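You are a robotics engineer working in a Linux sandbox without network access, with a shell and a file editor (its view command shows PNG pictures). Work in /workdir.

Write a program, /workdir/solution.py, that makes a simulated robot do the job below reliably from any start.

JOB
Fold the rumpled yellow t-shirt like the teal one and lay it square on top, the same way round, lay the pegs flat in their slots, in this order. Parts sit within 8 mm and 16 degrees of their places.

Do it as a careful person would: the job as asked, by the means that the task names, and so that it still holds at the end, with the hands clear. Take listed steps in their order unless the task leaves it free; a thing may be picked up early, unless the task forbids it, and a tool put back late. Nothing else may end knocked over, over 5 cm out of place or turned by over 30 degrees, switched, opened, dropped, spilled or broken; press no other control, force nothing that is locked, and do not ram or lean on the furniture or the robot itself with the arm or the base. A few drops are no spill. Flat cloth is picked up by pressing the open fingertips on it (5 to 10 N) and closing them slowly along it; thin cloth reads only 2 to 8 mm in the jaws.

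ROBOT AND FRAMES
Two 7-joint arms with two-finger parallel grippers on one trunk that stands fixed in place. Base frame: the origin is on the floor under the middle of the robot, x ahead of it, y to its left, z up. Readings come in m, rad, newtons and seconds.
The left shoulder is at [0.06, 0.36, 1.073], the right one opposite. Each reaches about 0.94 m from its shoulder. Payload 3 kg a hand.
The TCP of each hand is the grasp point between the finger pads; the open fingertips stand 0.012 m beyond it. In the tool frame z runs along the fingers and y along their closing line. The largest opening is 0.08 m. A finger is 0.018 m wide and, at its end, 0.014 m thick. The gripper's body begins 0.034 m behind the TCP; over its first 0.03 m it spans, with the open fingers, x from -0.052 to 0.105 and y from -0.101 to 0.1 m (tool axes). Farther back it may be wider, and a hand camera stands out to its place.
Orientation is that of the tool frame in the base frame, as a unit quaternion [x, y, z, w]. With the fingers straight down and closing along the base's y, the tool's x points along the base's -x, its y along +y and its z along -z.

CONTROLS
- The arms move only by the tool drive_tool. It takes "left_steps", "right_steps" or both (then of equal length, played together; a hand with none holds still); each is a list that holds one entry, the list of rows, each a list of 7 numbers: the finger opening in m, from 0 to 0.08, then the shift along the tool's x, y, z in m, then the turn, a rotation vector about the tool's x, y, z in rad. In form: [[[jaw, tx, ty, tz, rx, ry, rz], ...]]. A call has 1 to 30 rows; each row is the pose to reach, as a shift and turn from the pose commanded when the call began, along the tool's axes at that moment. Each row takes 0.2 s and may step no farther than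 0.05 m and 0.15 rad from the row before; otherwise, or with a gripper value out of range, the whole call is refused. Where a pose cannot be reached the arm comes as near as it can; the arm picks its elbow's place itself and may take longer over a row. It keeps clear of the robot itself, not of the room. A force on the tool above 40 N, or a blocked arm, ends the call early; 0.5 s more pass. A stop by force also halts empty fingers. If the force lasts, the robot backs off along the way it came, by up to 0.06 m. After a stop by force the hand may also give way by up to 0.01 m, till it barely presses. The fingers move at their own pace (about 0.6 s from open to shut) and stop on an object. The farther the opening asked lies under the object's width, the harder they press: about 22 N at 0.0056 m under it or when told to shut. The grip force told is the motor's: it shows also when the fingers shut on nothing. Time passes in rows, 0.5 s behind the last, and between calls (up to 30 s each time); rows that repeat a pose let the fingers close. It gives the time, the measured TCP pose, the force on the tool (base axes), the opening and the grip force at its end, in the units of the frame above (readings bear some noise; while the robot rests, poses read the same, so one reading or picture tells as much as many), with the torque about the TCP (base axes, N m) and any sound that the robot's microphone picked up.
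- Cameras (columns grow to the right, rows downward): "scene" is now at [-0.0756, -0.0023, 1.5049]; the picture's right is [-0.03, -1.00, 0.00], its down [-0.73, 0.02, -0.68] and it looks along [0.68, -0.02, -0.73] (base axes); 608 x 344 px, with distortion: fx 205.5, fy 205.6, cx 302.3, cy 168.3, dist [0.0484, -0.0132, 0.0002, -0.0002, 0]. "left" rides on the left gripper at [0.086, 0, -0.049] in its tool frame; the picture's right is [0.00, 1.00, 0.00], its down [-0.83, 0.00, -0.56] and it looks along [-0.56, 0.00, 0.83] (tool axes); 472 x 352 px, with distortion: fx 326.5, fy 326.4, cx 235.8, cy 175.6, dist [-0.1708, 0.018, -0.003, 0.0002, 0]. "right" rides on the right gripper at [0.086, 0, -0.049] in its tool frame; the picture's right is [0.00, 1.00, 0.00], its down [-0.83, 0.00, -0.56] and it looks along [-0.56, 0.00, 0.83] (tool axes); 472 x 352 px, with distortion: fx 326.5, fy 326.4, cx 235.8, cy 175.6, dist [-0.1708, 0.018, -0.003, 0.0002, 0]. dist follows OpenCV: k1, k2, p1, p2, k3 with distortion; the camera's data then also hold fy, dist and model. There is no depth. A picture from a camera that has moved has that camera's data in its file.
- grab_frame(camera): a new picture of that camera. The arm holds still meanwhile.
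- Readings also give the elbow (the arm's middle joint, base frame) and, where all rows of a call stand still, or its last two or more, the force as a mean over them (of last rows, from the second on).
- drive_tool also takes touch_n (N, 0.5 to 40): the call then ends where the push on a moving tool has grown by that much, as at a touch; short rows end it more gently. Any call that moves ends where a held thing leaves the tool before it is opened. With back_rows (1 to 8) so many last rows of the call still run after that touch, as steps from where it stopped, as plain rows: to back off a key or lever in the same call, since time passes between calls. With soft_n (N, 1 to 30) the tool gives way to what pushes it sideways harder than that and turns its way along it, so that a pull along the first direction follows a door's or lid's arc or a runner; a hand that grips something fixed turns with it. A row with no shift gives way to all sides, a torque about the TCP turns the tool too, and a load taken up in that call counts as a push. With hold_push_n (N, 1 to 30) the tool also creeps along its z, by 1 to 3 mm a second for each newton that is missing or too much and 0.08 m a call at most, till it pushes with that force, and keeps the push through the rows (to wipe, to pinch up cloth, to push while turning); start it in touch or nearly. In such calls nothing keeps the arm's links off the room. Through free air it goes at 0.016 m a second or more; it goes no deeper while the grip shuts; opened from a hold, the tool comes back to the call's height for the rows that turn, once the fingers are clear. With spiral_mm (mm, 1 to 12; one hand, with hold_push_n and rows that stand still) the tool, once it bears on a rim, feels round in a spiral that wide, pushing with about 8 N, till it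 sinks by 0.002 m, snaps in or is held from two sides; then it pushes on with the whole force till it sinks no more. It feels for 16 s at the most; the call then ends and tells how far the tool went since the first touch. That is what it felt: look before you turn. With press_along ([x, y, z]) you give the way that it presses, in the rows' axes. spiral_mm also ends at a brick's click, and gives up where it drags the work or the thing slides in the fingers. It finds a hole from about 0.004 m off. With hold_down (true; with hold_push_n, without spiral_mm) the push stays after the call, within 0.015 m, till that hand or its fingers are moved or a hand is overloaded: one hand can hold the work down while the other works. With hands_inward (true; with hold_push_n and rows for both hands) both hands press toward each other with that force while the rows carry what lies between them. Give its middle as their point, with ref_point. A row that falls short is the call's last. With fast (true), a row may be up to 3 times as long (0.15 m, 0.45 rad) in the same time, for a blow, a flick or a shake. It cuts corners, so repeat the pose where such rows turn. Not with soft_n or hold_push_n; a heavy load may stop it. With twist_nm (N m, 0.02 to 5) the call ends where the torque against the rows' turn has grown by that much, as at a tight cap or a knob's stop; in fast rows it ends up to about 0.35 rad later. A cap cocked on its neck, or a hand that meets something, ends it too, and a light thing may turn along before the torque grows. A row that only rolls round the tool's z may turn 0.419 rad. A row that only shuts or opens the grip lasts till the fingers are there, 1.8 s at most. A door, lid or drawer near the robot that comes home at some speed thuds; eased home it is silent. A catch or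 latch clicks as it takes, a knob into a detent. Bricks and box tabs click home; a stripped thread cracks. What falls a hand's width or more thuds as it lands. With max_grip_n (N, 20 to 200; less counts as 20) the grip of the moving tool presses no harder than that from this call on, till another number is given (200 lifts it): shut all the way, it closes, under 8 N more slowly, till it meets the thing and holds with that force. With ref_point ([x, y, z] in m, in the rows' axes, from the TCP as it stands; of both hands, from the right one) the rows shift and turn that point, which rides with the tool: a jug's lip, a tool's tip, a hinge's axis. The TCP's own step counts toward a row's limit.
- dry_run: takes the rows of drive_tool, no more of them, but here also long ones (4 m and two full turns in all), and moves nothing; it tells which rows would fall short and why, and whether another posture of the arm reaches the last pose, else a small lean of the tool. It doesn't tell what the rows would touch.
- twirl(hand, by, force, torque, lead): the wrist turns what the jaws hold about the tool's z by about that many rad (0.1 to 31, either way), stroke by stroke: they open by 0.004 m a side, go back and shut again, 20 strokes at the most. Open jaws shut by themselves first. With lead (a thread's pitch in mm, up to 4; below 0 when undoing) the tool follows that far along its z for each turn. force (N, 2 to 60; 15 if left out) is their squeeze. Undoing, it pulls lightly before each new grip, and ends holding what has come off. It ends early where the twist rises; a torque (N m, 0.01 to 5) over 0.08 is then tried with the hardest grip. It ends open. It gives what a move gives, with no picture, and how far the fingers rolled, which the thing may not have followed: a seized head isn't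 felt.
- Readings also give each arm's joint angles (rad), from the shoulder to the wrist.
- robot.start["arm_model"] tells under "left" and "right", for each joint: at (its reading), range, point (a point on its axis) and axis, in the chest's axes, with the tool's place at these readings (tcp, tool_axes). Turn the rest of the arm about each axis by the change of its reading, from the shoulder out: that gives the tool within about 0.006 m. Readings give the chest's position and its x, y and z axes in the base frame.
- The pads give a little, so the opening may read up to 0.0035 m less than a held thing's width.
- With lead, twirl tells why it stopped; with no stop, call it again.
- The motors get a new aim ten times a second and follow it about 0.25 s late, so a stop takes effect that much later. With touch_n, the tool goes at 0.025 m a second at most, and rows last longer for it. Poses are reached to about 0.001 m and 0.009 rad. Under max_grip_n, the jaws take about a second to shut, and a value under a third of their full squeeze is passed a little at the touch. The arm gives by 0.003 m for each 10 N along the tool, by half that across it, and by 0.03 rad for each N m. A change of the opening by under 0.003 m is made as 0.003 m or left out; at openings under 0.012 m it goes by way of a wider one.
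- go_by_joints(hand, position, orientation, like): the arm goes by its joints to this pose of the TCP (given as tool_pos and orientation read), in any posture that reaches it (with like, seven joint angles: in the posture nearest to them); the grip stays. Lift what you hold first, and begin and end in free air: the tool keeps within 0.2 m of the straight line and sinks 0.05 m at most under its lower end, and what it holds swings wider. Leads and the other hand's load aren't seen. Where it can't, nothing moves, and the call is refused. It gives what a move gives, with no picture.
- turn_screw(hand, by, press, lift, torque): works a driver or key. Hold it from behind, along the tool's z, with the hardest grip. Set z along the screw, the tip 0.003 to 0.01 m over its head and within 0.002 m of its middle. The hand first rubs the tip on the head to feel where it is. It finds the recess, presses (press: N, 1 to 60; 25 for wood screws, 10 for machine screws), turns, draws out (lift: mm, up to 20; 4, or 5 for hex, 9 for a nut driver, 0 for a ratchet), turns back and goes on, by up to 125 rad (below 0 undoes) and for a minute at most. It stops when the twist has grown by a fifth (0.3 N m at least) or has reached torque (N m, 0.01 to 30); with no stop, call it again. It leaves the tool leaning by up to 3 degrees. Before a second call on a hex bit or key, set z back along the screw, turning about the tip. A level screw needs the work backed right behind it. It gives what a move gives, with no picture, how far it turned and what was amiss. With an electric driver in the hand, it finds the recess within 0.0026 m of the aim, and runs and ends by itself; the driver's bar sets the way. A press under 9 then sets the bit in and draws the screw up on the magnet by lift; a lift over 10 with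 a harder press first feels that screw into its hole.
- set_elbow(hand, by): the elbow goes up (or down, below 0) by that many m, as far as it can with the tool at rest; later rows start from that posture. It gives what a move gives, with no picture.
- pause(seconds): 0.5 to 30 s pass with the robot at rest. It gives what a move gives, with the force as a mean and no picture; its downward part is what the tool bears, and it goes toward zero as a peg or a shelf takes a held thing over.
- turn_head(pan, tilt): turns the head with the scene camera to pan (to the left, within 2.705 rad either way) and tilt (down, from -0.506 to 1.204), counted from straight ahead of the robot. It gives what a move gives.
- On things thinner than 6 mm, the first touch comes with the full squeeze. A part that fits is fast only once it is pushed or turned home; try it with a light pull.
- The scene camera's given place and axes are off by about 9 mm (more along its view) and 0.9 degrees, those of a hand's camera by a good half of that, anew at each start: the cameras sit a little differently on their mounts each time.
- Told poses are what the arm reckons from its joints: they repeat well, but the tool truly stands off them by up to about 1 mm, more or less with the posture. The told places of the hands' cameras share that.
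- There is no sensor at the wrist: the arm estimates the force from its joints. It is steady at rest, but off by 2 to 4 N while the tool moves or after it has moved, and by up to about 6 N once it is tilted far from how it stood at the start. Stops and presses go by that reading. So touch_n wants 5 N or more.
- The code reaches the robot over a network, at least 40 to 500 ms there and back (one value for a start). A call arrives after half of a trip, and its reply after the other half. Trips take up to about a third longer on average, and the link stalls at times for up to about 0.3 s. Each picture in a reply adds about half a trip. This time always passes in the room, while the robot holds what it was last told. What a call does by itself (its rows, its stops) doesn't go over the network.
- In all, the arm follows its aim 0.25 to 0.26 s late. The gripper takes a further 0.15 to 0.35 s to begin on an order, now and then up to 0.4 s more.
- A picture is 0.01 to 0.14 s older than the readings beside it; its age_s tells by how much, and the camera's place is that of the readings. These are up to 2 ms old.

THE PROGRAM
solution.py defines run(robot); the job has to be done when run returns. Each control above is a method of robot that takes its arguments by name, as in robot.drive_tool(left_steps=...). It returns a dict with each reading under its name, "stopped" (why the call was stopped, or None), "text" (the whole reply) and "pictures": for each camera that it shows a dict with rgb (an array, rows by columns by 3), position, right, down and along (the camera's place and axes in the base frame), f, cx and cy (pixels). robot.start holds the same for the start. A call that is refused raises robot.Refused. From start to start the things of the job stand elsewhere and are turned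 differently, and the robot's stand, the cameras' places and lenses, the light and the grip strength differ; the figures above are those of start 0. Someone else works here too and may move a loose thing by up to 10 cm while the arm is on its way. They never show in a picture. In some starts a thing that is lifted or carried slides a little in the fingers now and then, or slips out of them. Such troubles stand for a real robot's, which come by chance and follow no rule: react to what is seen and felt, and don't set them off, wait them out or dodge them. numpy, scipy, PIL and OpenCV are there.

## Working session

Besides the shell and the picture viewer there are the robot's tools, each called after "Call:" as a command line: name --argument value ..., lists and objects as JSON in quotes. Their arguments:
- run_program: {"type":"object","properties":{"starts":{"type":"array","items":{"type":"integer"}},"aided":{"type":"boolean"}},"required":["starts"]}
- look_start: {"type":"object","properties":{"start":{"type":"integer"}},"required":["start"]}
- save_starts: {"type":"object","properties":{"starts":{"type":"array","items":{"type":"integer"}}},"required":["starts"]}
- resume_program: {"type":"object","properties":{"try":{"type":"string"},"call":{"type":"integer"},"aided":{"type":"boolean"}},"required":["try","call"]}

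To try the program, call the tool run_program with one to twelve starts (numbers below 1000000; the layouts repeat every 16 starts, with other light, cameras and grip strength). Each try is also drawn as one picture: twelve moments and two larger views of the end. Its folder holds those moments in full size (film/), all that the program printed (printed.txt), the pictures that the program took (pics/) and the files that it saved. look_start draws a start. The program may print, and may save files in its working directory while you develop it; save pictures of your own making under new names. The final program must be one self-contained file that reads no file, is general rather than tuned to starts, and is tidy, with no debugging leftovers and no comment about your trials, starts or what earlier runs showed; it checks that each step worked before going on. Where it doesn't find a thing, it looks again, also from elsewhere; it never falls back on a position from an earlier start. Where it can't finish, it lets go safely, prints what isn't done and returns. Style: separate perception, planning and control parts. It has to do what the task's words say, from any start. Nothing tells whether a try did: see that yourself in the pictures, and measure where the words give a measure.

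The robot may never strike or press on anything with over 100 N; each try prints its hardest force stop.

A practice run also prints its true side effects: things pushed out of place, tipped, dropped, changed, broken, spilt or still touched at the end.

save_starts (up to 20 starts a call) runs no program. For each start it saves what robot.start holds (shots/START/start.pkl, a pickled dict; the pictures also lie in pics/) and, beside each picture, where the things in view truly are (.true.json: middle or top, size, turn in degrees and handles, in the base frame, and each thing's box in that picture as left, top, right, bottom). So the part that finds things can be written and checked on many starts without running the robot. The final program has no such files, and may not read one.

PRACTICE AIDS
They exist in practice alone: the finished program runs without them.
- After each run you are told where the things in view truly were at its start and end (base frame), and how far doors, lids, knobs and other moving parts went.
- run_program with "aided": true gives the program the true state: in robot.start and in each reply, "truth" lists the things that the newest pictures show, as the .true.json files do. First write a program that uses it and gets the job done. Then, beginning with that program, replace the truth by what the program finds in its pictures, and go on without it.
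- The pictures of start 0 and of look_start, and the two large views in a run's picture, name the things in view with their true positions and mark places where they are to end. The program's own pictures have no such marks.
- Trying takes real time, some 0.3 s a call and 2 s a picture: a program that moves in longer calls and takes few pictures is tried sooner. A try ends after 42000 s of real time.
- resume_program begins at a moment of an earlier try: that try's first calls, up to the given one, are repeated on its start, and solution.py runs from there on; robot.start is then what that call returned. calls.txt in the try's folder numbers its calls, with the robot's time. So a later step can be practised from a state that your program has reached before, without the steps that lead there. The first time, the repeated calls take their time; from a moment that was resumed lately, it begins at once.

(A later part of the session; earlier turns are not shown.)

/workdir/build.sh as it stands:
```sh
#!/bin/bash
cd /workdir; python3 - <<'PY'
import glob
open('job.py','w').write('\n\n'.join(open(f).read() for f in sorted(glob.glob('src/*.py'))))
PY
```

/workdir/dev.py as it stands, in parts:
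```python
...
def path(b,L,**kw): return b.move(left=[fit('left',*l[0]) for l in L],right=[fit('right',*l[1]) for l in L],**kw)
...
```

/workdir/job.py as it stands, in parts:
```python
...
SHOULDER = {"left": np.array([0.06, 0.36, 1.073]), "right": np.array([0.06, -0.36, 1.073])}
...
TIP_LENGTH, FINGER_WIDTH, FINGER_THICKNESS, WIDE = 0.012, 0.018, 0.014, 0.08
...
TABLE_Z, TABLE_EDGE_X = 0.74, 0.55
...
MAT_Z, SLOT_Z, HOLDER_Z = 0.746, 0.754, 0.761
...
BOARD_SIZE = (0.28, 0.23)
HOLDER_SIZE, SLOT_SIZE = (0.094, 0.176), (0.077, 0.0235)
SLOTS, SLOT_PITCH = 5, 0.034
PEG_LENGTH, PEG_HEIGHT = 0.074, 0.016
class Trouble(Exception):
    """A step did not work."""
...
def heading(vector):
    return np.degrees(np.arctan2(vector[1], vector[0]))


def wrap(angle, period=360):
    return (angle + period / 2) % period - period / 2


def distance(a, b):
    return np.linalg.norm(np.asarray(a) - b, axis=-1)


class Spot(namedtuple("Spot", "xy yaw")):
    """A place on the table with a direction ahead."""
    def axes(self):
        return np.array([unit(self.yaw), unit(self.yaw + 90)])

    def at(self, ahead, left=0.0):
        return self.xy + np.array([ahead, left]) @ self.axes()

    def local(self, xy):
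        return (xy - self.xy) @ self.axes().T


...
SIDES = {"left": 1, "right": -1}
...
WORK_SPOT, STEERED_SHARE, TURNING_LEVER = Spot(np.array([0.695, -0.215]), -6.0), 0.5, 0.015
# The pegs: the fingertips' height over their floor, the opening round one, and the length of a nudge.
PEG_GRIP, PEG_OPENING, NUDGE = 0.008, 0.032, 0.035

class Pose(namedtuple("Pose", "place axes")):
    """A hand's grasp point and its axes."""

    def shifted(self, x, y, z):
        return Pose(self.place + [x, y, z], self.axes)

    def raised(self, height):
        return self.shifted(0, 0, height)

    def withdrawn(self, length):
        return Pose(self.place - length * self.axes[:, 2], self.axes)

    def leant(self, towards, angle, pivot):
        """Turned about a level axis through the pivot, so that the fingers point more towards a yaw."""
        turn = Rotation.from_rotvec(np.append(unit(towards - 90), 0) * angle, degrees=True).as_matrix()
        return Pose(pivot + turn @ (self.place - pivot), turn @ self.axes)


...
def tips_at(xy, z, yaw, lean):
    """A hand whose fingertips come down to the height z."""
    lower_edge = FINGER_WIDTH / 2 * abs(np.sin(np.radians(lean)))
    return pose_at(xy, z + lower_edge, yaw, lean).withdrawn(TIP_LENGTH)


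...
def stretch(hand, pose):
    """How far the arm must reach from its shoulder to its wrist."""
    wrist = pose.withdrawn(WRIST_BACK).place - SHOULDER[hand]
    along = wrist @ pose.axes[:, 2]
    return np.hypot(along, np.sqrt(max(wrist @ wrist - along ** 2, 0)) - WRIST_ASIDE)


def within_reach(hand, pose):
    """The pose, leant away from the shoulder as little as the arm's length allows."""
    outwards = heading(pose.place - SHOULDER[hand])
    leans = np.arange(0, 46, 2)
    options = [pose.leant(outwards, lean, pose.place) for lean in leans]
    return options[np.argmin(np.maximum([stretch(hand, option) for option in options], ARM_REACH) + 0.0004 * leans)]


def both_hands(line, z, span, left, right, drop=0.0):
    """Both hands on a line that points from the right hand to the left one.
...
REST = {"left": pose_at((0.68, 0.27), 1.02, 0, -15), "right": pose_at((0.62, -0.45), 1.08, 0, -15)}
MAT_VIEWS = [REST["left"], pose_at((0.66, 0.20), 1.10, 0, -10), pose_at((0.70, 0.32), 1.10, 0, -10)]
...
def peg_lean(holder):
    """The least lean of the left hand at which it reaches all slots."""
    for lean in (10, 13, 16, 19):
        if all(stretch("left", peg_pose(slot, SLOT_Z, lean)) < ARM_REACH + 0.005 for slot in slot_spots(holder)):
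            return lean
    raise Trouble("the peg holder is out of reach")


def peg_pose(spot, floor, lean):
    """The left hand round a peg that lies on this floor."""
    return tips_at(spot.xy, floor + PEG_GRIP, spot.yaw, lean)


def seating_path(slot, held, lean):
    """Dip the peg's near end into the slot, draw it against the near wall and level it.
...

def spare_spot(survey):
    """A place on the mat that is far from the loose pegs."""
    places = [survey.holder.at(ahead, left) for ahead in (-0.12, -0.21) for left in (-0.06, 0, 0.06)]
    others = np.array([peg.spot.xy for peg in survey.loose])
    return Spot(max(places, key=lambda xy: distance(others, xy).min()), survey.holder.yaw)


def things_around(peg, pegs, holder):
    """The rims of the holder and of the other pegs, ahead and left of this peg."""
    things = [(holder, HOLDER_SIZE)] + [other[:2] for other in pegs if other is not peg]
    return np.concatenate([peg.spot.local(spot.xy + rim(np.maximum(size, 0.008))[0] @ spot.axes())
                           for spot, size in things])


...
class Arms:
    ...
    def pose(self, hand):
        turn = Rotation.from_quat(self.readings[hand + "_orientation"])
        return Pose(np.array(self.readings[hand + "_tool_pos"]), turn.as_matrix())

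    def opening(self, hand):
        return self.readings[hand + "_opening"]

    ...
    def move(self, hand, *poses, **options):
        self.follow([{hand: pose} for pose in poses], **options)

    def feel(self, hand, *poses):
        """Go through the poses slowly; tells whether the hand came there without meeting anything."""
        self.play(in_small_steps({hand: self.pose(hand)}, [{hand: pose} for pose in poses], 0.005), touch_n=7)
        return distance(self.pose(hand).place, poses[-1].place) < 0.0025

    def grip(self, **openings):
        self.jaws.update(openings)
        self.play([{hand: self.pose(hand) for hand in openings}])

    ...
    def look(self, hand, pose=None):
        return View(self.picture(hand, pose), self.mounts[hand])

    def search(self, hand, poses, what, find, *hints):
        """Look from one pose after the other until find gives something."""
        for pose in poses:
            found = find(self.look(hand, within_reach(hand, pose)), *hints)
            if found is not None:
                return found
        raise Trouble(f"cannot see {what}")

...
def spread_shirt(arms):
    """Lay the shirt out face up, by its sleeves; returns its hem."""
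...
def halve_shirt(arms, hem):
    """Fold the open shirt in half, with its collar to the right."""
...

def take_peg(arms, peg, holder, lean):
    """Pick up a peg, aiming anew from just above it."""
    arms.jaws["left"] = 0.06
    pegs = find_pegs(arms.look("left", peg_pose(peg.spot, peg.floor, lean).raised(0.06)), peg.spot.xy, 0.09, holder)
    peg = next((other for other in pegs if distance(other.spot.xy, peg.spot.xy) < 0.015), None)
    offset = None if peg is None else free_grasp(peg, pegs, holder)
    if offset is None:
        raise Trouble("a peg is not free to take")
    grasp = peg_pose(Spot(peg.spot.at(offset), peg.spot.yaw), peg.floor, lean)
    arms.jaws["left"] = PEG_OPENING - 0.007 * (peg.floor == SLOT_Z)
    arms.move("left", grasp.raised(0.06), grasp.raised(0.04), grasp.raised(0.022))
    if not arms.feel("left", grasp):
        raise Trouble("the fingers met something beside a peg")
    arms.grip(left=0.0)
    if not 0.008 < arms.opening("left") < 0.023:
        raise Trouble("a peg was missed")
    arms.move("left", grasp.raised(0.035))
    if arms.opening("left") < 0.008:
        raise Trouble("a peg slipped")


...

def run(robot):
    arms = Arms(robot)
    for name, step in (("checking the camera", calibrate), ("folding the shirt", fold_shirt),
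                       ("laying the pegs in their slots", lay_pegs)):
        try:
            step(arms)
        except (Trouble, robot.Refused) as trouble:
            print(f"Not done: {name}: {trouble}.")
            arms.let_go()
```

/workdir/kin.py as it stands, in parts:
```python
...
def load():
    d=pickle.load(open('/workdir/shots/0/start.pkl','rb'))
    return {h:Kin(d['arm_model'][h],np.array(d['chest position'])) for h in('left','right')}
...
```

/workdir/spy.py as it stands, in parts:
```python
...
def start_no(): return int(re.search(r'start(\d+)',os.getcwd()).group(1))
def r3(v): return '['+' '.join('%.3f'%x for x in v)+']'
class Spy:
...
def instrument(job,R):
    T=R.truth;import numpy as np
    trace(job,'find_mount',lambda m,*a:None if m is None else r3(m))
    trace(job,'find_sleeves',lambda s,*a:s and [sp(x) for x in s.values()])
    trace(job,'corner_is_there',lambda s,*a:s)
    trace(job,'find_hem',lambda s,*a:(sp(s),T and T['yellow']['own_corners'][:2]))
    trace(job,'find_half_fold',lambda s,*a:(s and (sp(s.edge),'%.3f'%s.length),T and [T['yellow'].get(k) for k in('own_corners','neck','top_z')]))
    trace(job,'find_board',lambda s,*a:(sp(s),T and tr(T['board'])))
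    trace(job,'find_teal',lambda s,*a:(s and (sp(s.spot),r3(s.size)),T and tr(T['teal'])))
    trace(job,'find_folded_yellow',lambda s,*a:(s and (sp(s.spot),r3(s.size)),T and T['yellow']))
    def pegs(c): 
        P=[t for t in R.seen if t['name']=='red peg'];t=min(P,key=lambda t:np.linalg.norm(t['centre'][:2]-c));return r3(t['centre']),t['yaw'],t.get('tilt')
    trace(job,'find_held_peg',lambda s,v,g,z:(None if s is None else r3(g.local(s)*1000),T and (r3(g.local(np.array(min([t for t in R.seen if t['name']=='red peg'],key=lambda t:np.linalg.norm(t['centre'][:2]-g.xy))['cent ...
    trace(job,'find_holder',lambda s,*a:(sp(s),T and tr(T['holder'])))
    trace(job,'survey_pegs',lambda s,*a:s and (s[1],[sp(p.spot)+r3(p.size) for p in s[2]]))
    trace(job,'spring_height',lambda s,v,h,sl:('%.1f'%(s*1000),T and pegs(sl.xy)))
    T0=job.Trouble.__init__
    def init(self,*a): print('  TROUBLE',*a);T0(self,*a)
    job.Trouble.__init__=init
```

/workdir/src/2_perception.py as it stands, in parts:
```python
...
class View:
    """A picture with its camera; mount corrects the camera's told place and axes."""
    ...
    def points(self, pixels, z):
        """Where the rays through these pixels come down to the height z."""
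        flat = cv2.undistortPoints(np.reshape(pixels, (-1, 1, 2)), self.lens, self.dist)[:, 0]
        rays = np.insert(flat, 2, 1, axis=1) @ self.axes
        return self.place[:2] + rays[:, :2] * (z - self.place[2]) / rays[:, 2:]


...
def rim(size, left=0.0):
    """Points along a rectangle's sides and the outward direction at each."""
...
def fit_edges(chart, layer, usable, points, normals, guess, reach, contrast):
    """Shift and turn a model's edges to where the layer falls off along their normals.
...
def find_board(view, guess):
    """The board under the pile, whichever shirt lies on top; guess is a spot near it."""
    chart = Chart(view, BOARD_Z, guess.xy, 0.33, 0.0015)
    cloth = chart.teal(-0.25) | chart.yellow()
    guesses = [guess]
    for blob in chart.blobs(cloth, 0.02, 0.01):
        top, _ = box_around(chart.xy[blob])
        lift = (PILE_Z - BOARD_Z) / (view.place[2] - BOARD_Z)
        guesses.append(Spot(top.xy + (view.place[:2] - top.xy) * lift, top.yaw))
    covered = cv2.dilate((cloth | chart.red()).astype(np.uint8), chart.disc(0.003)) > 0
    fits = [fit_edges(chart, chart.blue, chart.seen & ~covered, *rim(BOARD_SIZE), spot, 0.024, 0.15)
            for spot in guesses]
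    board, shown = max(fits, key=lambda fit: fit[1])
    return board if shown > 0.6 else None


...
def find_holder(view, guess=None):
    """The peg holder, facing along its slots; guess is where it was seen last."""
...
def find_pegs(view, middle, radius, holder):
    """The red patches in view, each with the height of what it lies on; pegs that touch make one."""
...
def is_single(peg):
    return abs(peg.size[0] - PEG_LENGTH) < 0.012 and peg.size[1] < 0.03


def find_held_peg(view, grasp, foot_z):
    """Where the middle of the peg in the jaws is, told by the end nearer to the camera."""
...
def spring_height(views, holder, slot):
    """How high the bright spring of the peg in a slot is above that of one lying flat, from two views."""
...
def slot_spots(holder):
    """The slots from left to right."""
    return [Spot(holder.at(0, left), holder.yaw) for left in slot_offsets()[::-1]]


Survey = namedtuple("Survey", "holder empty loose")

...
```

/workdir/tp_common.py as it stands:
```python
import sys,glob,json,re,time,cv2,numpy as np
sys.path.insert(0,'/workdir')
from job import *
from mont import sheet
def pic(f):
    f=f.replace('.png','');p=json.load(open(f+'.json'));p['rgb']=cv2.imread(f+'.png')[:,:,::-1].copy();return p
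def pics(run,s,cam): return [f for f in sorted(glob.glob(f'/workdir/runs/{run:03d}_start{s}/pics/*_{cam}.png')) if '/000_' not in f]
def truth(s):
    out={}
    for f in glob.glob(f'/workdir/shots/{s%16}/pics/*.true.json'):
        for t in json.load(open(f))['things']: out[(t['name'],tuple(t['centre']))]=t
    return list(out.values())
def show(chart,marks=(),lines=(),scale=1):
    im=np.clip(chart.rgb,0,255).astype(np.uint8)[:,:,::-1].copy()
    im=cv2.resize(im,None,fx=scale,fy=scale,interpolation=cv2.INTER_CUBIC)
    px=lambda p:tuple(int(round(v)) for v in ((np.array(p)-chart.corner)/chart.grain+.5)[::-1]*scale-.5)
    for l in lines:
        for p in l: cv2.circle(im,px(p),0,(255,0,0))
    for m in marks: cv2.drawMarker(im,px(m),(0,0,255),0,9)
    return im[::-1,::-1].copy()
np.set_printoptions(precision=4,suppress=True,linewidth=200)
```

View /workdir/v/a.png

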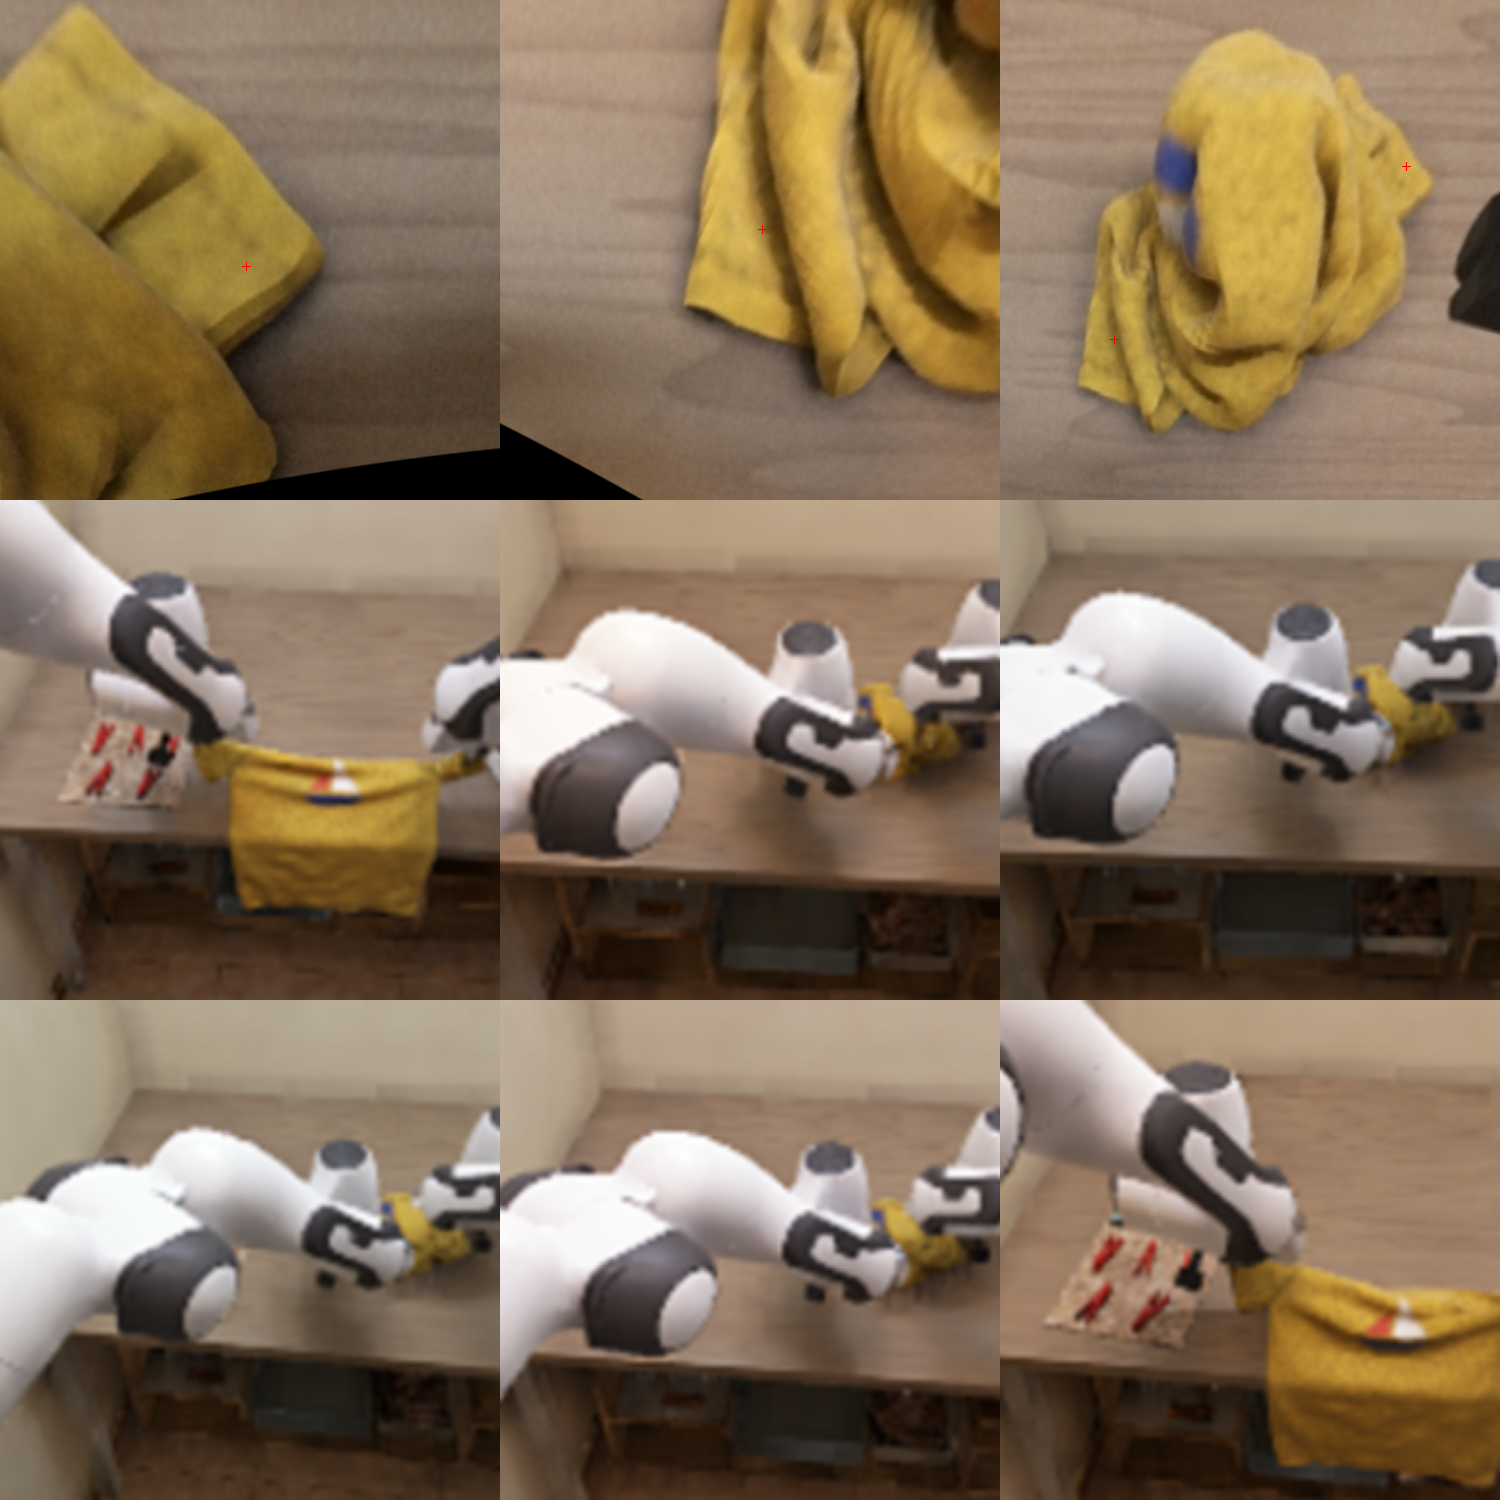

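```bash
cd /workdir; for s in 71 79; do python3 - <<E
import glob,json
C=[l.split() for l in open('runs/028_start$s/calls.txt')]
g=[int(c[0]) for c in C if 'grab' in c[-1]]
F=[f for f in sorted(glob.glob('runs/028_start$s/pics/*.json')) if '/000_' not in f]
for n,f in zip(g,F):
    j=json.load(open(f));print(n,f.split('/')[-1][:5],'%.2f %.2f %.2f'%tuple(j['position']),end='; ')
print('\n')
E
done
```

```text
3 004_l 0.61 0.27 1.09; 5 006_l 0.60 0.30 1.09; 7 008_l 0.64 0.37 0.85; 9 011_l 0.64 0.22 0.85; 11 013_l 0.54 -0.00 1.01; 13 016_l 0.56 -0.02 1.10; 16 020_l 0.62 0.03 0.93; 18 022_r 0.73 -0.26 0.93; 27 034_l 0.46 -0.02 1.18; 37 048_l 0.53 0.05 1.15; 39 051_r 0.55 -0.45 1.15; 44 057_r 0.55 -0.33 1.15; 49 064_r 0.55 -0.22 1.15; 52 068_l 0.49 -0.11 1.17; 54 070_l 0.53 0.05 1.15; 68 089_l 0.49 -0.11 1.17; 71 093_r 0.55 -0.22 1.15; 76 099_r 0.55 -0.33 1.15; 81 106_r 0.55 -0.45 1.15; 84 109_l 0.61 0.27 1.09; 86 111_l 0.65 0.37 0.86; 92 118_l 0.61 0.27 1.09; 94 120_l 0.64 0.34 0.86; 102 129_l 0.77 0.36 0.82; 108 135_l 0.77 0.40 0.87; 110 138_l 0.77 0.33 0.87; 112 140_l 0.61 0.27 1.09; 114 142_l 0.55 0.35 0.86; 122 151_l 0.77 0.33 0.82; 128 157_l 0.76 0.36 0.87; 130 159_l 0.76 0.29 0.87; 132 162_l 0.61 0.27 1.09; 134 164_l 0.65 0.29 0.86; 142 172_l 0.77 0.29 0.82; 148 179_l 0.76 0.33 0.87; 150 181_l 0.76 0.26 0.87; 152 183_l 0.61 0.27 1.09; 154 185_l 0.55 0.28 0.86; 162 194_l 0.77 0.26 0.82; 168 200_l 0.77 0.29 0.87; 170 203_l 0.77 0.22 0.87; 172 205_l 0.61 0.27 1.09; 174 207_l 0.65 0.22 0.86; 182 216_l 0.77 0.22 0.82; 188 222_l 0.77 0.26 0.87; 190 224_l 0.77 0.19 0.87; 192 226_l 0.61 0.27 1.09; 

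3 003_l 0.61 0.27 1.09; 5 006_l 0.59 0.30 1.09; 7 008_l 0.64 0.37 0.86; 9 011_l 0.63 0.23 0.85; 11 013_l 0.53 0.00 1.01; 13 016_l 0.56 -0.02 1.10; 16 019_l 0.62 0.03 0.93; 18 022_r 0.73 -0.26 0.93; 27 034_l 0.46 -0.02 1.18; 37 049_l 0.53 0.05 1.15; 39 051_r 0.55 -0.45 1.15; 44 058_r 0.55 -0.36 1.15; 49 065_r 0.55 -0.22 1.15; 52 069_l 0.49 -0.11 1.17; 54 071_l 0.53 0.05 1.15; 68 090_l 0.49 -0.11 1.17; 71 093_r 0.55 -0.22 1.15; 76 100_r 0.55 -0.36 1.15; 81 106_r 0.55 -0.45 1.15; 84 109_l 0.61 0.27 1.09; 86 111_l 0.55 0.35 0.86; 94 120_l 0.77 0.36 0.82; 100 127_l 0.77 0.40 0.87; 102 129_l 0.76 0.33 0.87; 104 131_l 0.61 0.27 1.09; 106 133_l 0.55 0.28 0.86; 114 142_l 0.77 0.33 0.82; 120 149_l 0.76 0.36 0.87; 122 151_l 0.76 0.29 0.87; 124 153_l 0.61 0.27 1.09; 126 155_l 0.65 0.22 0.86; 134 164_l 0.77 0.30 0.82; 140 170_l 0.76 0.33 0.87; 142 172_l 0.76 0.26 0.87; 144 174_l 0.61 0.27 1.09; 150 181_l 0.61 0.27 1.09; 152 183_l 0.65 0.37 0.86; 160 192_l 0.77 0.26 0.82; 166 198_l 0.77 0.30 0.87; 168 200_l 0.77 0.23 0.87; 170 203_l 0.61 0.27 1.09; 172 205_l 0.70 0.36 0.86; 180 213_l 0.77 0.23 0.82; 186 220_l 0.77 0.26 0.87; 188 222_l 0.77 0.19 0.87; 190 224_l 0.61 0.27 1.09; 
```

```bash
cd /workdir; python3 -c "
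from PIL import Image
fs=['71/pics/109_left','71/pics/111_left','71/pics/118_left','79/pics/109_left','79/pics/174_left','79/pics/181_left','79/pics/203_left','79/pics/205_left','79/pics/224_left']
import glob
W,H=472,352
m=Image.new('RGB',(3*W,3*H))
for k,f in enumerate(fs):
    g=glob.glob('runs/028_start%s.png'%f)
    m.paste(Image.open(g[0]).resize((W,H)),((k%3)*W,(k//3)*H))
m.save('v/a.png')
"
```

```text
(no output)
```

View /workdir/v/a.png

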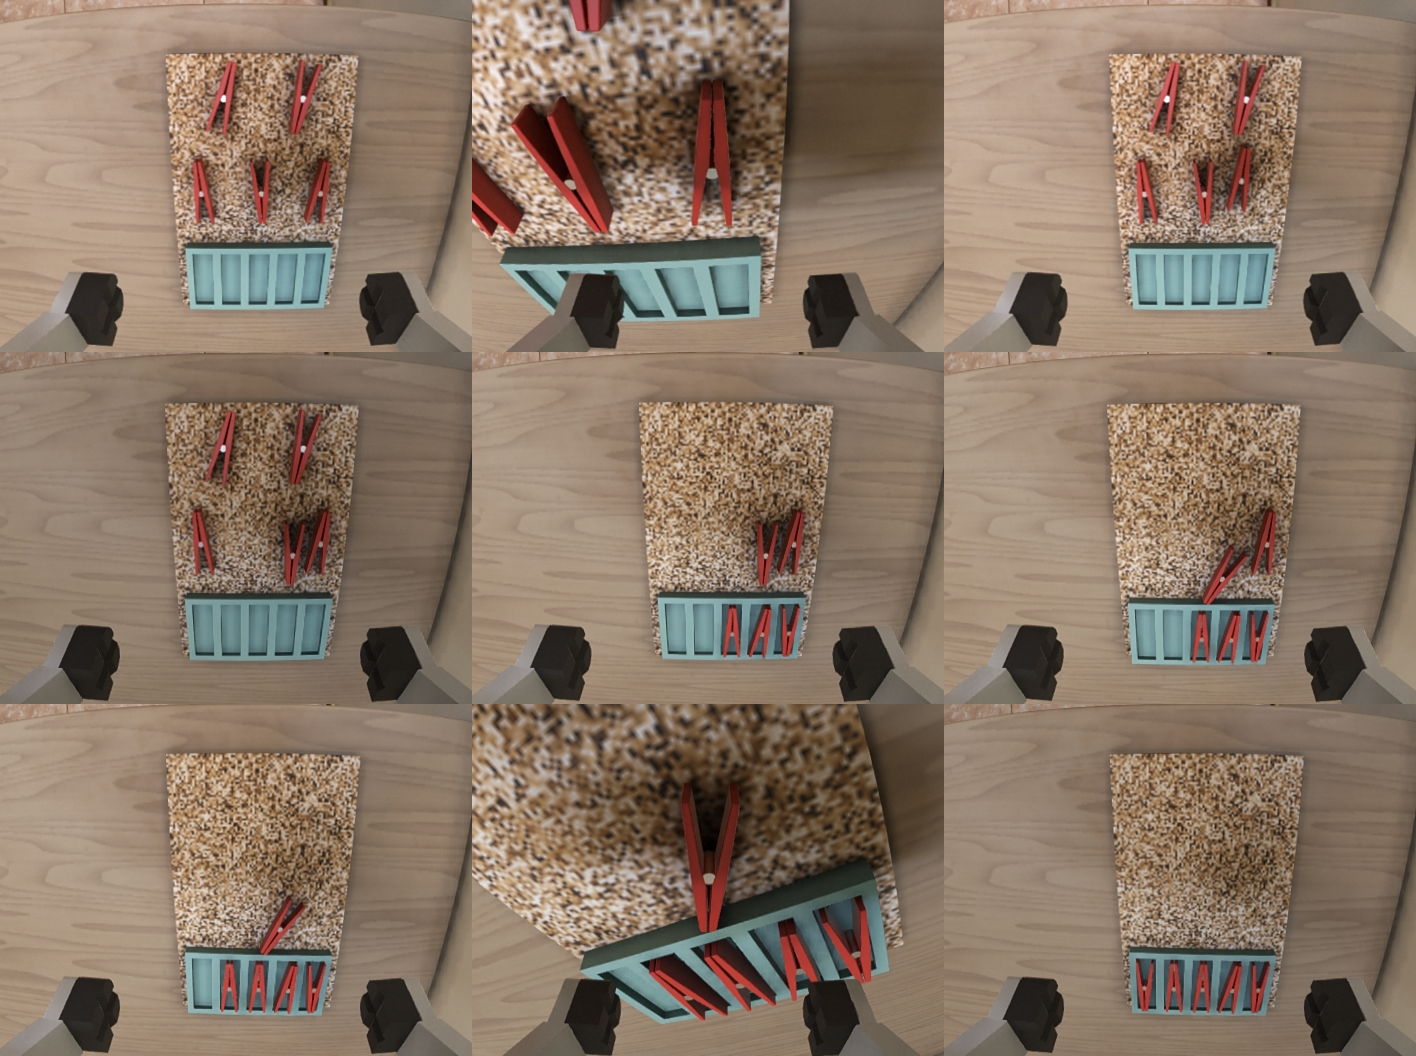

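```bash
cd /workdir; python3 - <<'E'
def sub(f,a,b):
    s=open(f).read(); assert s.count(a)==1,(f,a,s.count(a)); open(f,'w').write(s.replace(a,b))
def span(f,a,b,new):
    s=open(f).read(); i=s.index(a); j=s.index(b,i) if b else len(s); open(f,'w').write(s[:i]+new+s[j:])
P='src/2_perception.py'
span(P,'Survey = namedtuple',None,'''Survey = namedtuple("Survey", "holder empty seated loose")


def survey_pegs(view):
    """The holder, the numbers of its empty slots, the pegs in slots by number and the others, or None."""
    holder = find_holder(view)
    if holder is None:
        return None
    empty, seated, loose = set(range(SLOTS)), {}, []
    for peg in find_pegs(view, holder.at(-0.1), 0.3, holder):
        gaps = np.abs([slot.local(peg.spot.xy) for slot in slot_spots(holder)])
        if peg.floor == SLOT_Z:
            empty -= set(np.flatnonzero(np.all(gaps < [PEG_LENGTH, peg.size[1] / 2 + 0.011], axis=1)))
        within = np.flatnonzero(np.all(gaps < [0.012, 0.006], axis=1))
        if within.size and is_single(peg) and abs(wrap(peg.spot.yaw - holder.yaw, 180)) < 14:
            seated[within[0]] = peg
        else:
            loose.append(peg)
    if not loose and len(seated) < SLOTS:
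        return None
    return Survey(holder, sorted(empty), seated, sorted(loose, key=lambda peg: (-peg.floor, -peg.spot.xy[1])))
''')
sub(P,'''    fits = [fit_edges(chart, chart.blue, chart.seen & ~covered, *rim(BOARD_SIZE), spot, 0.024, 0.15)
            for spot in guesses]''','''    fits = [fit_edges(chart, chart.blue, chart.seen & ~covered, *rim(np.multiply(BOARD_SIZE, scale)),
                      spot, 0.024, 0.15) for spot in guesses for scale in (0.98, 1.01, 1.04)]''')
P='src/3_planning.py'
span(P,'def spare_spot(',None,'''def things_around(peg, survey):
    """The spots and sizes of the holder and of the other loose pegs."""
    return [(survey.holder, np.array(HOLDER_SIZE))] + [other[:2] for other in survey.loose if other is not peg]


def clearance(xy, things):
    return min(np.max(np.abs(spot.local(xy)) - size / 2) for spot, size in things)


def spare_spot(peg, survey):
    """The place on the mat where this peg has the most room on both sides."""
    things = things_around(peg, survey)
    spots = [Spot(survey.holder.at(ahead, left), survey.holder.yaw)
             for ahead in (-0.12, -0.22) for left in (0, 0.02, -0.02, 0.04, -0.04, 0.06, -0.06)]
    return max(spots, key=lambda spot: min(clearance(spot.at(*corner), things)
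                                           for corner in product((-0.025, 0.025), (-0.03, 0, 0.03))))


def free_grasp(peg, survey):
    """How far from a peg's middle both fingers come down clear of other things, or None."""
    if not is_single(peg):
        return None
    if peg.floor == SLOT_Z:
        return 0.0
    ahead, left = np.concatenate([peg.spot.local(spot.xy + rim(np.maximum(size, 0.008))[0] @ spot.axes())
                                  for spot, size in things_around(peg, survey)]).T
    beside = ahead[np.abs(left) < PEG_OPENING / 2 + FINGER_THICKNESS + 0.001]
    return next((offset for offset in (0.0, 0.008, -0.008, 0.015, -0.015, 0.021, -0.021)
                 if np.all(np.abs(beside - offset) > FINGER_WIDTH / 2 + 0.003)), None)


def nudging_path(survey):
    """Where the shut fingers start and end a push that parts crowded pegs.

    A peg that lies across others on the holder is swept off them to the right.
    On the mat, a peg is pushed out lengthwise: the one, and the way, with the most room.
    """
    def room(choice):
        peg, way, side = choice
        things, (length, width) = things_around(peg, survey), peg.size
        behind = peg.spot.at(-way * (length / 2 + 0.018), side * width / 2)
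        ahead = peg.spot.at(way * (length / 2 + NUDGE - 0.01), side * (width / 2 - 0.01))
        return min(clearance(behind, things) - FINGER_THICKNESS, clearance(ahead, things), ahead[0] - TABLE_EDGE_X)

    peg, lean = survey.loose[0], peg_lean(survey.holder)
    if peg.floor == SLOT_Z:
        middle, floor = Spot(peg.spot.xy, survey.holder.yaw), SLOT_Z + PEG_HEIGHT + 0.003 - PEG_GRIP
        return [peg_pose(Spot(middle.at(0, left), middle.yaw), floor, lean) for left in (0.05, -0.005)]
    peg, way, side = max(product(survey.loose, (1, -1), (1, -1)), key=room)
    ends = [peg.spot.at(way * (t - peg.size[0] / 2), side * peg.size[1] / 2) for t in (-0.018, NUDGE - 0.009)]
    return [peg_pose(Spot(xy, peg.spot.yaw), peg.floor, lean) for xy in ends]
''')
J='src/5_job.py'
span(J,'def take_peg(','def run(','''def take_peg(arms, peg, survey, lean):
    """Pick up a peg, aiming anew from just above it."""
    arms.jaws["left"] = 0.06
    view = arms.look("left", peg_pose(peg.spot, peg.floor, lean).raised(0.06))
    spot = next((other.spot for other in find_pegs(view, peg.spot.xy, 0.09, survey.holder)
                 if is_single(other) and distance(other.spot.xy, peg.spot.xy) < 0.01), None)
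    if spot is None:
        raise Trouble("a peg is not where it was")
    grasp = peg_pose(Spot(spot.at(free_grasp(peg, survey)), spot.yaw), peg.floor, lean)
    arms.jaws["left"] = SLOT_OPENING if peg.floor == SLOT_Z else PEG_OPENING
    arms.move("left", grasp.raised(0.06), grasp.raised(0.04), grasp.raised(0.022))
    if not arms.feel("left", grasp):
        raise Trouble("the fingers met something beside a peg")
    arms.grip(left=0.0)
    if not PEG_HELD < arms.opening("left") < 0.023:
        raise Trouble("a peg was missed")
    arms.move("left", grasp.raised(0.035))
    if arms.opening("left") < PEG_HELD:
        raise Trouble("a peg slipped")


def seat_peg(arms, holder, number, lean):
    """Lay the held peg in a slot and let go; where it does not go in, it stays held and False is returned."""
    slot = slot_spots(holder)[number]
    above = peg_pose(slot, HOLDER_Z + 0.005, lean)
    arms.move("left", peg_pose(Spot(slot.at(-0.09), slot.yaw), HOLDER_Z + 0.021, lean), above.raised(0.016))
    if not arms.feel("left", above):
        return False
    view = arms.look("left")
    tips = Spot(arms.pose("left").withdrawn(-TIP_LENGTH).place[:2], slot.yaw)
    peg, holder = find_held_peg(view, tips, HOLDER_Z + 0.005), find_holder(view, holder)
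    if peg is None or holder is None:
        return False
    over, *dip = seating_path(slot_spots(holder)[number], tips.local(peg), lean)
    arms.move("left", over)
    if not arms.feel("left", *dip):
        return False
    arms.grip(left=SLOT_OPENING - 0.002)
    arms.move("left", dip[-1].raised(0.02))
    return True


def lies_flat(arms, holder, number):
    """Whether the peg in this slot lies on its floor, told from two sides."""
    slot = slot_spots(holder)[number]
    seat = peg_pose(slot, SLOT_Z, peg_lean(holder))
    views = [arms.look("left", seat.shifted(0, aside, 0.06)) for aside in (0.035, -0.035)]
    return abs(spring_height(views, holder, slot)) < 0.002


def move_peg(arms, peg, survey):
    """Bring a peg to the first empty slot; one that lies askew on the holder goes on the mat first."""
    lean = peg_lean(survey.holder)
    take_peg(arms, peg, survey, lean)
    if peg.floor < SLOT_Z and survey.empty and seat_peg(arms, survey.holder, survey.empty[0], lean):
        return
    if arms.opening("left") < PEG_HELD:
        raise Trouble("a peg slipped")
    spare = peg_pose(spare_spot(peg, survey), MAT_Z + 0.001, lean)
    arms.move("left", arms.pose("left").raised(0.025), spare.raised(0.04), spare.raised(0.025))
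    arms.feel("left", spare)
    arms.grip(left=PEG_OPENING)
    arms.move("left", spare.raised(0.05))


def nudge_peg(arms, survey):
    start, end = nudging_path(survey)
    arms.jaws["left"] = 0.0
    arms.move("left", start.raised(0.08), start.raised(0.022))
    if arms.feel("left", start):
        arms.move("left", end, step=0.008, touch_n=12)
    arms.move("left", arms.pose("left").raised(0.05))


def lay_pegs(arms):
    """Survey and move a peg until all lie flat; what fails twice gives way to the next thing to try."""
    flat, failures = set(), 0
    for _ in range(5 * SLOTS):
        arms.jaws["left"] = WIDE
        survey = arms.search("left", MAT_VIEWS, "the pegs and their holder", survey_pegs)
        try:
            flat = {number for number in survey.seated if number in flat or lies_flat(arms, survey.holder, number)}
            if len(flat) == SLOTS:
                return arms.move("left", REST["left"])
            pegs = [peg for number, peg in survey.seated.items() if number not in flat]
            pegs += [peg for peg in survey.loose if free_grasp(peg, survey) is not None]
            choice = failures // 2 % (len(pegs) + bool(survey.loose))
            if choice < len(pegs):
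                move_peg(arms, pegs[choice], survey)
            else:
                nudge_peg(arms, survey)
            failures = 0
        except Trouble:
            failures += 1
            arms.grip(left=min(arms.opening("left") + 0.008, WIDE))
            arms.move("left", arms.pose("left").raised(0.05))
    raise Trouble("not all pegs lie in their slots")


''')
P='src/3_planning.py'
span(P,'# The pegs: the fingertips','class Pose','''# The pegs: the fingertips' height over their floor, and the length of a nudge.
PEG_GRIP, NUDGE = 0.008, 0.035
# The pegs: the opening round one on the mat and on the holder, and the least opening with one in the jaws.
PEG_OPENING, SLOT_OPENING, PEG_HELD = 0.032, 0.025, 0.008


''')
E
./build.sh; cat > tp_board.py <<'E'
from tp_common import *
import job,time
best=[]
orig=job.fit_edges
def fe(chart,layer,usable,points,*a):
    r=orig(chart,layer,usable,points,*a);best.append((round(float(r[1]),2),round(points[:,0].max()/0.14,2)));return r
job.fit_edges=fe
for d in sorted(glob.glob('runs/02[478]_start*')):
    out=[]
    fs=[f for f in sorted(glob.glob(d+'/pics/*_right.png')) if '/000_' not in f and json.load(open(f[:-3]+'json'))['position'][2]>1.1]
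    for f in fs:
        p=pic(f);best.clear();t=time.time();b=job.find_board(View(p),Spot(np.array([0.73,p['position'][1]-.01]),0.))
        out.append('%s%s'%(max(best),'' if b else 'NONE'))
    print(d[5:],*out,'%.1fs'%(time.time()-t))
E
python3 tp_board.py
```

```text
024_start32 (1.0, np.float64(0.98)) (1.0, np.float64(0.98)) (1.0, np.float64(0.98)) (0.98, np.float64(0.98)) (0.98, np.float64(0.98)) (0.98, np.float64(0.98)) 1.0s
024_start33 (0.99, np.float64(1.01)) (0.99, np.float64(1.01)) (1.0, np.float64(1.01)) (0.98, np.float64(1.01)) (0.96, np.float64(1.01)) (0.98, np.float64(1.01)) 1.0s
024_start34 (1.0, np.float64(1.01)) (1.0, np.float64(1.01)) (1.0, np.float64(1.01)) (0.95, np.float64(1.01)) (0.96, np.float64(1.01)) (0.99, np.float64(1.01)) 1.0s
024_start35 (0.99, np.float64(0.98)) (1.0, np.float64(0.98)) (0.98, np.float64(0.98)) (0.97, np.float64(0.98)) (0.97, np.float64(0.98)) 1.1s
024_start36 1.1s
024_start37 (0.99, np.float64(0.98)) (1.0, np.float64(0.98)) (1.0, np.float64(0.98)) (0.99, np.float64(0.98)) (1.0, np.float64(0.98)) (0.98, np.float64(0.98)) 1.1s
024_start38 (1.0, np.float64(0.98)) (1.0, np.float64(0.98)) (1.0, np.float64(0.98)) (0.99, np.float64(0.98)) (0.98, np.float64(0.98)) (0.99, np.float64(0.98)) 1.0s
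024_start39 (0.99, np.float64(0.98)) (0.99, np.float64(0.98)) (0.99, np.float64(0.98)) (0.95, np.float64(0.98)) (0.98, np.float64(0.98)) (0.93, np.float64(0.98)) (0.97, np.float64(0.98)) 1.1s
024_start40 (1.0, np.float64(0.98)) (1.0, np.float64(0.98)) (1.0, np.float64(0.98)) (0.96, np.float64(0.98)) (1.0, np.float64(0.98)) (0.98, np.float64(0.98)) 1.0s
024_start41 (0.99, np.float64(1.01)) (0.82, np.float64(1.01)) 1.6s
024_start44 (1.0, np.float64(0.98)) (1.0, np.float64(0.98)) (1.0, np.float64(0.98)) (0.99, np.float64(0.98)) (0.99, np.float64(0.98)) (0.99, np.float64(0.98)) 1.0s
024_start47 (1.0, np.float64(1.01)) (1.0, np.float64(1.01)) (1.0, np.float64(1.01)) (0.98, np.float64(0.98)) (0.99, np.float64(0.98)) (0.98, np.float64(1.01)) 1.1s
027_start48 (1.0, np.float64(0.98)) (1.0, np.float64(0.98)) (1.0, np.float64(0.98)) (0.99, np.float64(0.98)) (0.98, np.float64(0.98)) (0.99, np.float64(0.98)) 1.0s
027_start49 (1.0, np.float64(1.01)) (1.0, np.float64(1.01)) (1.0, np.float64(1.01)) (0.99, np.float64(1.01)) (0.99, np.float64(1.01)) (1.0, np.float64(1.01)) 1.1s
027_start50 (1.0, np.float64(0.98)) (1.0, np.float64(0.98)) (1.0, np.float64(0.98)) (0.98, np.float64(0.98)) (0.99, np.float64(0.98)) (1.0, np.float64(0.98)) 1.0s
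027_start52 (1.0, np.float64(1.01)) (0.99, np.float64(1.04)) (1.0, np.float64(1.01)) (0.99, np.float64(1.01)) (0.99, np.float64(1.01)) (0.99, np.float64(1.04)) 1.0s
027_start54 (1.0, np.float64(1.01)) (1.0, np.float64(1.01)) (1.0, np.float64(1.01)) (0.92, np.float64(1.01)) (1.0, np.float64(1.01)) (1.0, np.float64(1.01)) 1.0s
027_start56 (1.0, np.float64(1.01)) (0.99, np.float64(1.01)) (1.0, np.float64(1.01)) (0.99, np.float64(1.01)) (0.99, np.float64(1.01)) (0.99, np.float64(1.01)) 1.0s
027_start57 (1.0, np.float64(1.01)) (1.0, np.float64(1.01)) (1.0, np.float64(1.01)) (0.98, np.float64(1.01)) 1.0s
027_start58 (0.99, np.float64(0.98)) (0.99, np.float64(0.98)) (1.0, np.float64(0.98)) (0.92, np.float64(0.98)) (0.99, np.float64(0.98)) (0.99, np.float64(0.98)) 1.1s
027_start59 (1.0, np.float64(1.01)) (1.0, np.float64(1.01)) (1.0, np.float64(1.01)) (0.99, np.float64(1.01)) (1.0, np.float64(1.01)) (1.0, np.float64(1.01)) 1.0s
027_start60 (1.0, np.float64(0.98)) (0.99, np.float64(0.98)) (0.99, np.float64(0.98)) (0.98, np.float64(0.98)) (0.99, np.float64(0.98)) (0.97, np.float64(0.98)) 1.1s
027_start61 (0.99, np.float64(1.01)) (0.99, np.float64(1.01)) (0.99, np.float64(1.01)) (0.98, np.float64(1.01)) (0.98, np.float64(1.01)) (0.98, np.float64(1.01)) 0.9s
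027_start62 (0.99, np.float64(1.01)) (0.99, np.float64(1.01)) (1.0, np.float64(1.01)) (0.99, np.float64(0.98)) (0.99, np.float64(1.01)) (0.98, np.float64(0.98)) 1.0s
028_start64 (0.99, np.float64(1.04)) (0.98, np.float64(1.04)) (0.98, np.float64(1.04)) (0.95, np.float64(1.01)) (0.99, np.float64(1.01)) (0.98, np.float64(1.04)) 1.0s
028_start65 (1.0, np.float64(1.01)) (1.0, np.float64(1.01)) (1.0, np.float64(1.01)) (0.97, np.float64(1.01)) (0.99, np.float64(1.01)) (0.99, np.float64(1.01)) 1.0s
028_start67 (0.99, np.float64(1.04)) (0.99, np.float64(1.04)) (0.99, np.float64(1.04)) 1.0s
028_start68 (1.0, np.float64(0.98)) (1.0, np.float64(0.98)) (1.0, np.float64(0.98)) (1.0, np.float64(0.98)) (0.99, np.float64(0.98)) (0.99, np.float64(0.98)) 1.1s
028_start69 (1.0, np.float64(1.01)) (1.0, np.float64(1.01)) (1.0, np.float64(1.01)) (1.0, np.float64(1.01)) (1.0, np.float64(1.01)) (0.99, np.float64(1.01)) 1.0s
028_start71 (0.99, np.float64(0.98)) (0.99, np.float64(0.98)) (0.99, np.float64(0.98)) (0.99, np.float64(0.98)) (0.99, np.float64(0.98)) (0.98, np.float64(0.98)) 1.0s
028_start72 (0.99, np.float64(1.01)) (0.99, np.float64(1.01)) (1.0, np.float64(1.01)) (0.99, np.float64(1.01)) (0.98, np.float64(1.04)) (0.99, np.float64(1.01)) 1.0s
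028_start73 1.0s
028_start75 (1.0, np.float64(1.04)) (1.0, np.float64(1.04)) (1.0, np.float64(1.04)) (0.99, np.float64(1.04)) (1.0, np.float64(1.04)) (1.0, np.float64(1.04)) 1.0s
028_start76 (0.99, np.float64(0.98)) (0.99, np.float64(0.98)) (0.99, np.float64(1.01)) (0.99, np.float64(0.98)) (0.99, np.float64(1.01)) (0.99, np.float64(0.98)) 1.0s
028_start77 (1.0, np.float64(1.01)) (1.0, np.float64(1.01)) (1.0, np.float64(1.01)) (0.99, np.float64(1.01)) (1.0, np.float64(1.01)) (1.0, np.float64(1.01)) 1.1s
028_start79 (1.0, np.float64(1.01)) (1.0, np.float64(1.01)) (1.0, np.float64(1.01)) (0.99, np.float64(1.01)) (1.0, np.float64(1.01)) (0.99, np.float64(1.01)) 1.0s
```

```bash
cd /workdir; sed -i 's/for scale in (0.98, 1.01, 1.04)/for scale in (0.97, 1.0, 1.03)/' src/2_perception.py; ./build.sh; cat v/wrapper27.py; python3 - <<'E'
import sys;sys.path.insert(0,'/workdir')
from job import *
for xy,dy in(((.878,-.225),0),((.895,-.211),0),((.912,-.19),0),((.89,-.217),40),((.885,-.217),-45)):
    xy=np.array(xy);yaw=heading(xy-SHOULDER['right'][:2])+dy
    print(xy,dy,[(l,round(stretch('right',tips_at(xy,TABLE_Z,yaw,l)),3)) for l in(18,22,26,30,34,38)])
for x,span in((.87,.42),(.89,.38),(.91,.34),(.93,.34)):
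    P=both_hands(Spot(np.array([x,-.06]),90),.8,span,(-95,25),(-85,25));print(x,[(round(stretch(h,p),3),round(np.degrees(np.arccos(-p.axes[2,2])))) for h,p in P.items()])
E
```

```text
import sys; sys.path.insert(0,'/workdir')
import job,spy,traceback,numpy as np
def run(robot):
    R=spy.Spy(robot);spy.instrument(job,R);s=spy.start_no()
    job.HOLD_SKEW=[0.0,0.010,0.018][s%3]
    print('VAR',job.HOLD_SKEW)
    try: job.run(R)
    except Exception: print(traceback.format_exc())
    print('END',R.maxe)
[ 0.878 -0.225] 0 [(18, np.float64(0.694)), (22, np.float64(0.684)), (26, np.float64(0.676)), (30, np.float64(0.669)), (34, np.float64(0.663)), (38, np.float64(0.659))]
[ 0.895 -0.211] 0 [(18, np.float64(0.713)), (22, np.float64(0.703)), (26, np.float64(0.694)), (30, np.float64(0.687)), (34, np.float64(0.681)), (38, np.float64(0.677))]
[ 0.912 -0.19 ] 0 [(18, np.float64(0.733)), (22, np.float64(0.723)), (26, np.float64(0.714)), (30, np.float64(0.707)), (34, np.float64(0.701)), (38, np.float64(0.697))]
[ 0.89  -0.217] 40 [(18, np.float64(0.72)), (22, np.float64(0.712)), (26, np.float64(0.705)), (30, np.float64(0.699)), (34, np.float64(0.694)), (38, np.float64(0.69))]
[ 0.885 -0.217] -45 [(18, np.float64(0.718)), (22, np.float64(0.711)), (26, np.float64(0.705)), (30, np.float64(0.7)), (34, np.float64(0.695)), (38, np.float64(0.691))]
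0.87 [(np.float64(0.682), 25), (np.float64(0.659), 25)]
0.89 [(np.float64(0.698), 29), (np.float64(0.681), 25)]
0.91 [(np.float64(0.703), 47), (np.float64(0.7), 27)]
0.93 [(np.float64(0.721), 47), (np.float64(0.7), 41)]
```

```bash
cd /workdir; cat > solution.py <<'E'
import sys; sys.path.insert(0,'/workdir')
import job,spy,traceback,numpy as np
from job import *
V=[(.035,.018,0,.41,.88,0),(.045,.028,0,.39,.89,0),(.055,.038,0,.38,.89,0),(.023,.008,0,.43,.87,0),(.015,0,0,.43,.87,0),(.023,0,0,.39,.89,0),
   (.023,0,0,.35,.90,0),(.023,0,0,.43,.87,-30),(.023,0,0,.43,.87,35),(.035,.018,0,.37,.90,0),(.03,.012,40,.42,.875,0),(.03,.008,-45,.42,.875,0)]
def run(robot):
    R=spy.Spy(robot);spy.instrument(job,R);s=spy.start_no()
    bite,delta,dyaw,span,xend,rtoe=V[s-80];print('VAR',V[s-80])
    def sleeve_grips(sleeves):
        grips={}
        for hand,tip in sleeves.items():
            xy=tip.at(.016) if hand=='left' else tip.at(bite,-delta)
            yaw=heading(xy-SHOULDER[hand][:2])+(dyaw if hand=='right' else 0)
            for lean in range(18,40,2):
                p=tips_at(xy,TABLE_Z,yaw,lean)
                if stretch(hand,p)<0.703: break
            grips[hand]=p
        return grips
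    def spreading_path(grips):
        path=[{hand:within_reach(hand,grip.shifted(-0.04,0.03*SIDES[hand],0.095)) for hand,grip in grips.items()}]
        for x,z,sp,toe,lean in [(0.58,1.15,span-.07,25,15),(0.48,1.12+(xend-.87),span,25,10),(0.50,0.98+(xend-.87),span,25,10),(0.66,0.86,span,15,10),(xend,0.80,span-.01,5,25)]:
            path.append(both_hands(Spot(np.array([x,0.155-span/2]),90),z,sp,(-90-toe,lean),(-90+toe+rtoe,lean)))
        return path
    job.sleeve_grips=sleeve_grips;job.spreading_path=spreading_path
    job.fold_shirt=lambda arms:(job.halve_shirt(arms,job.spread_shirt(arms)),arms.move('left',REST['left']))
    try: job.run(R)
    except Exception: print(traceback.format_exc())
    print('END',R.maxe)
E
python3 - <<'E'
s=open('/workdir/spy.py').read()
s=s.replace("(s[1],[sp(p.spot)+r3(p.size) for p in s[2]])","([int(k) for k in s.empty],[int(k) for k in s.seated],[sp(p.spot)+r3(p.size) for p in s.loose])")
s=s.replace("(s and (sp(s.spot),r3(s.size))","(s and (sp(s.spot),0)")
open('/workdir/spy.py','w').write(s)
E
```

```text
(no output)
```

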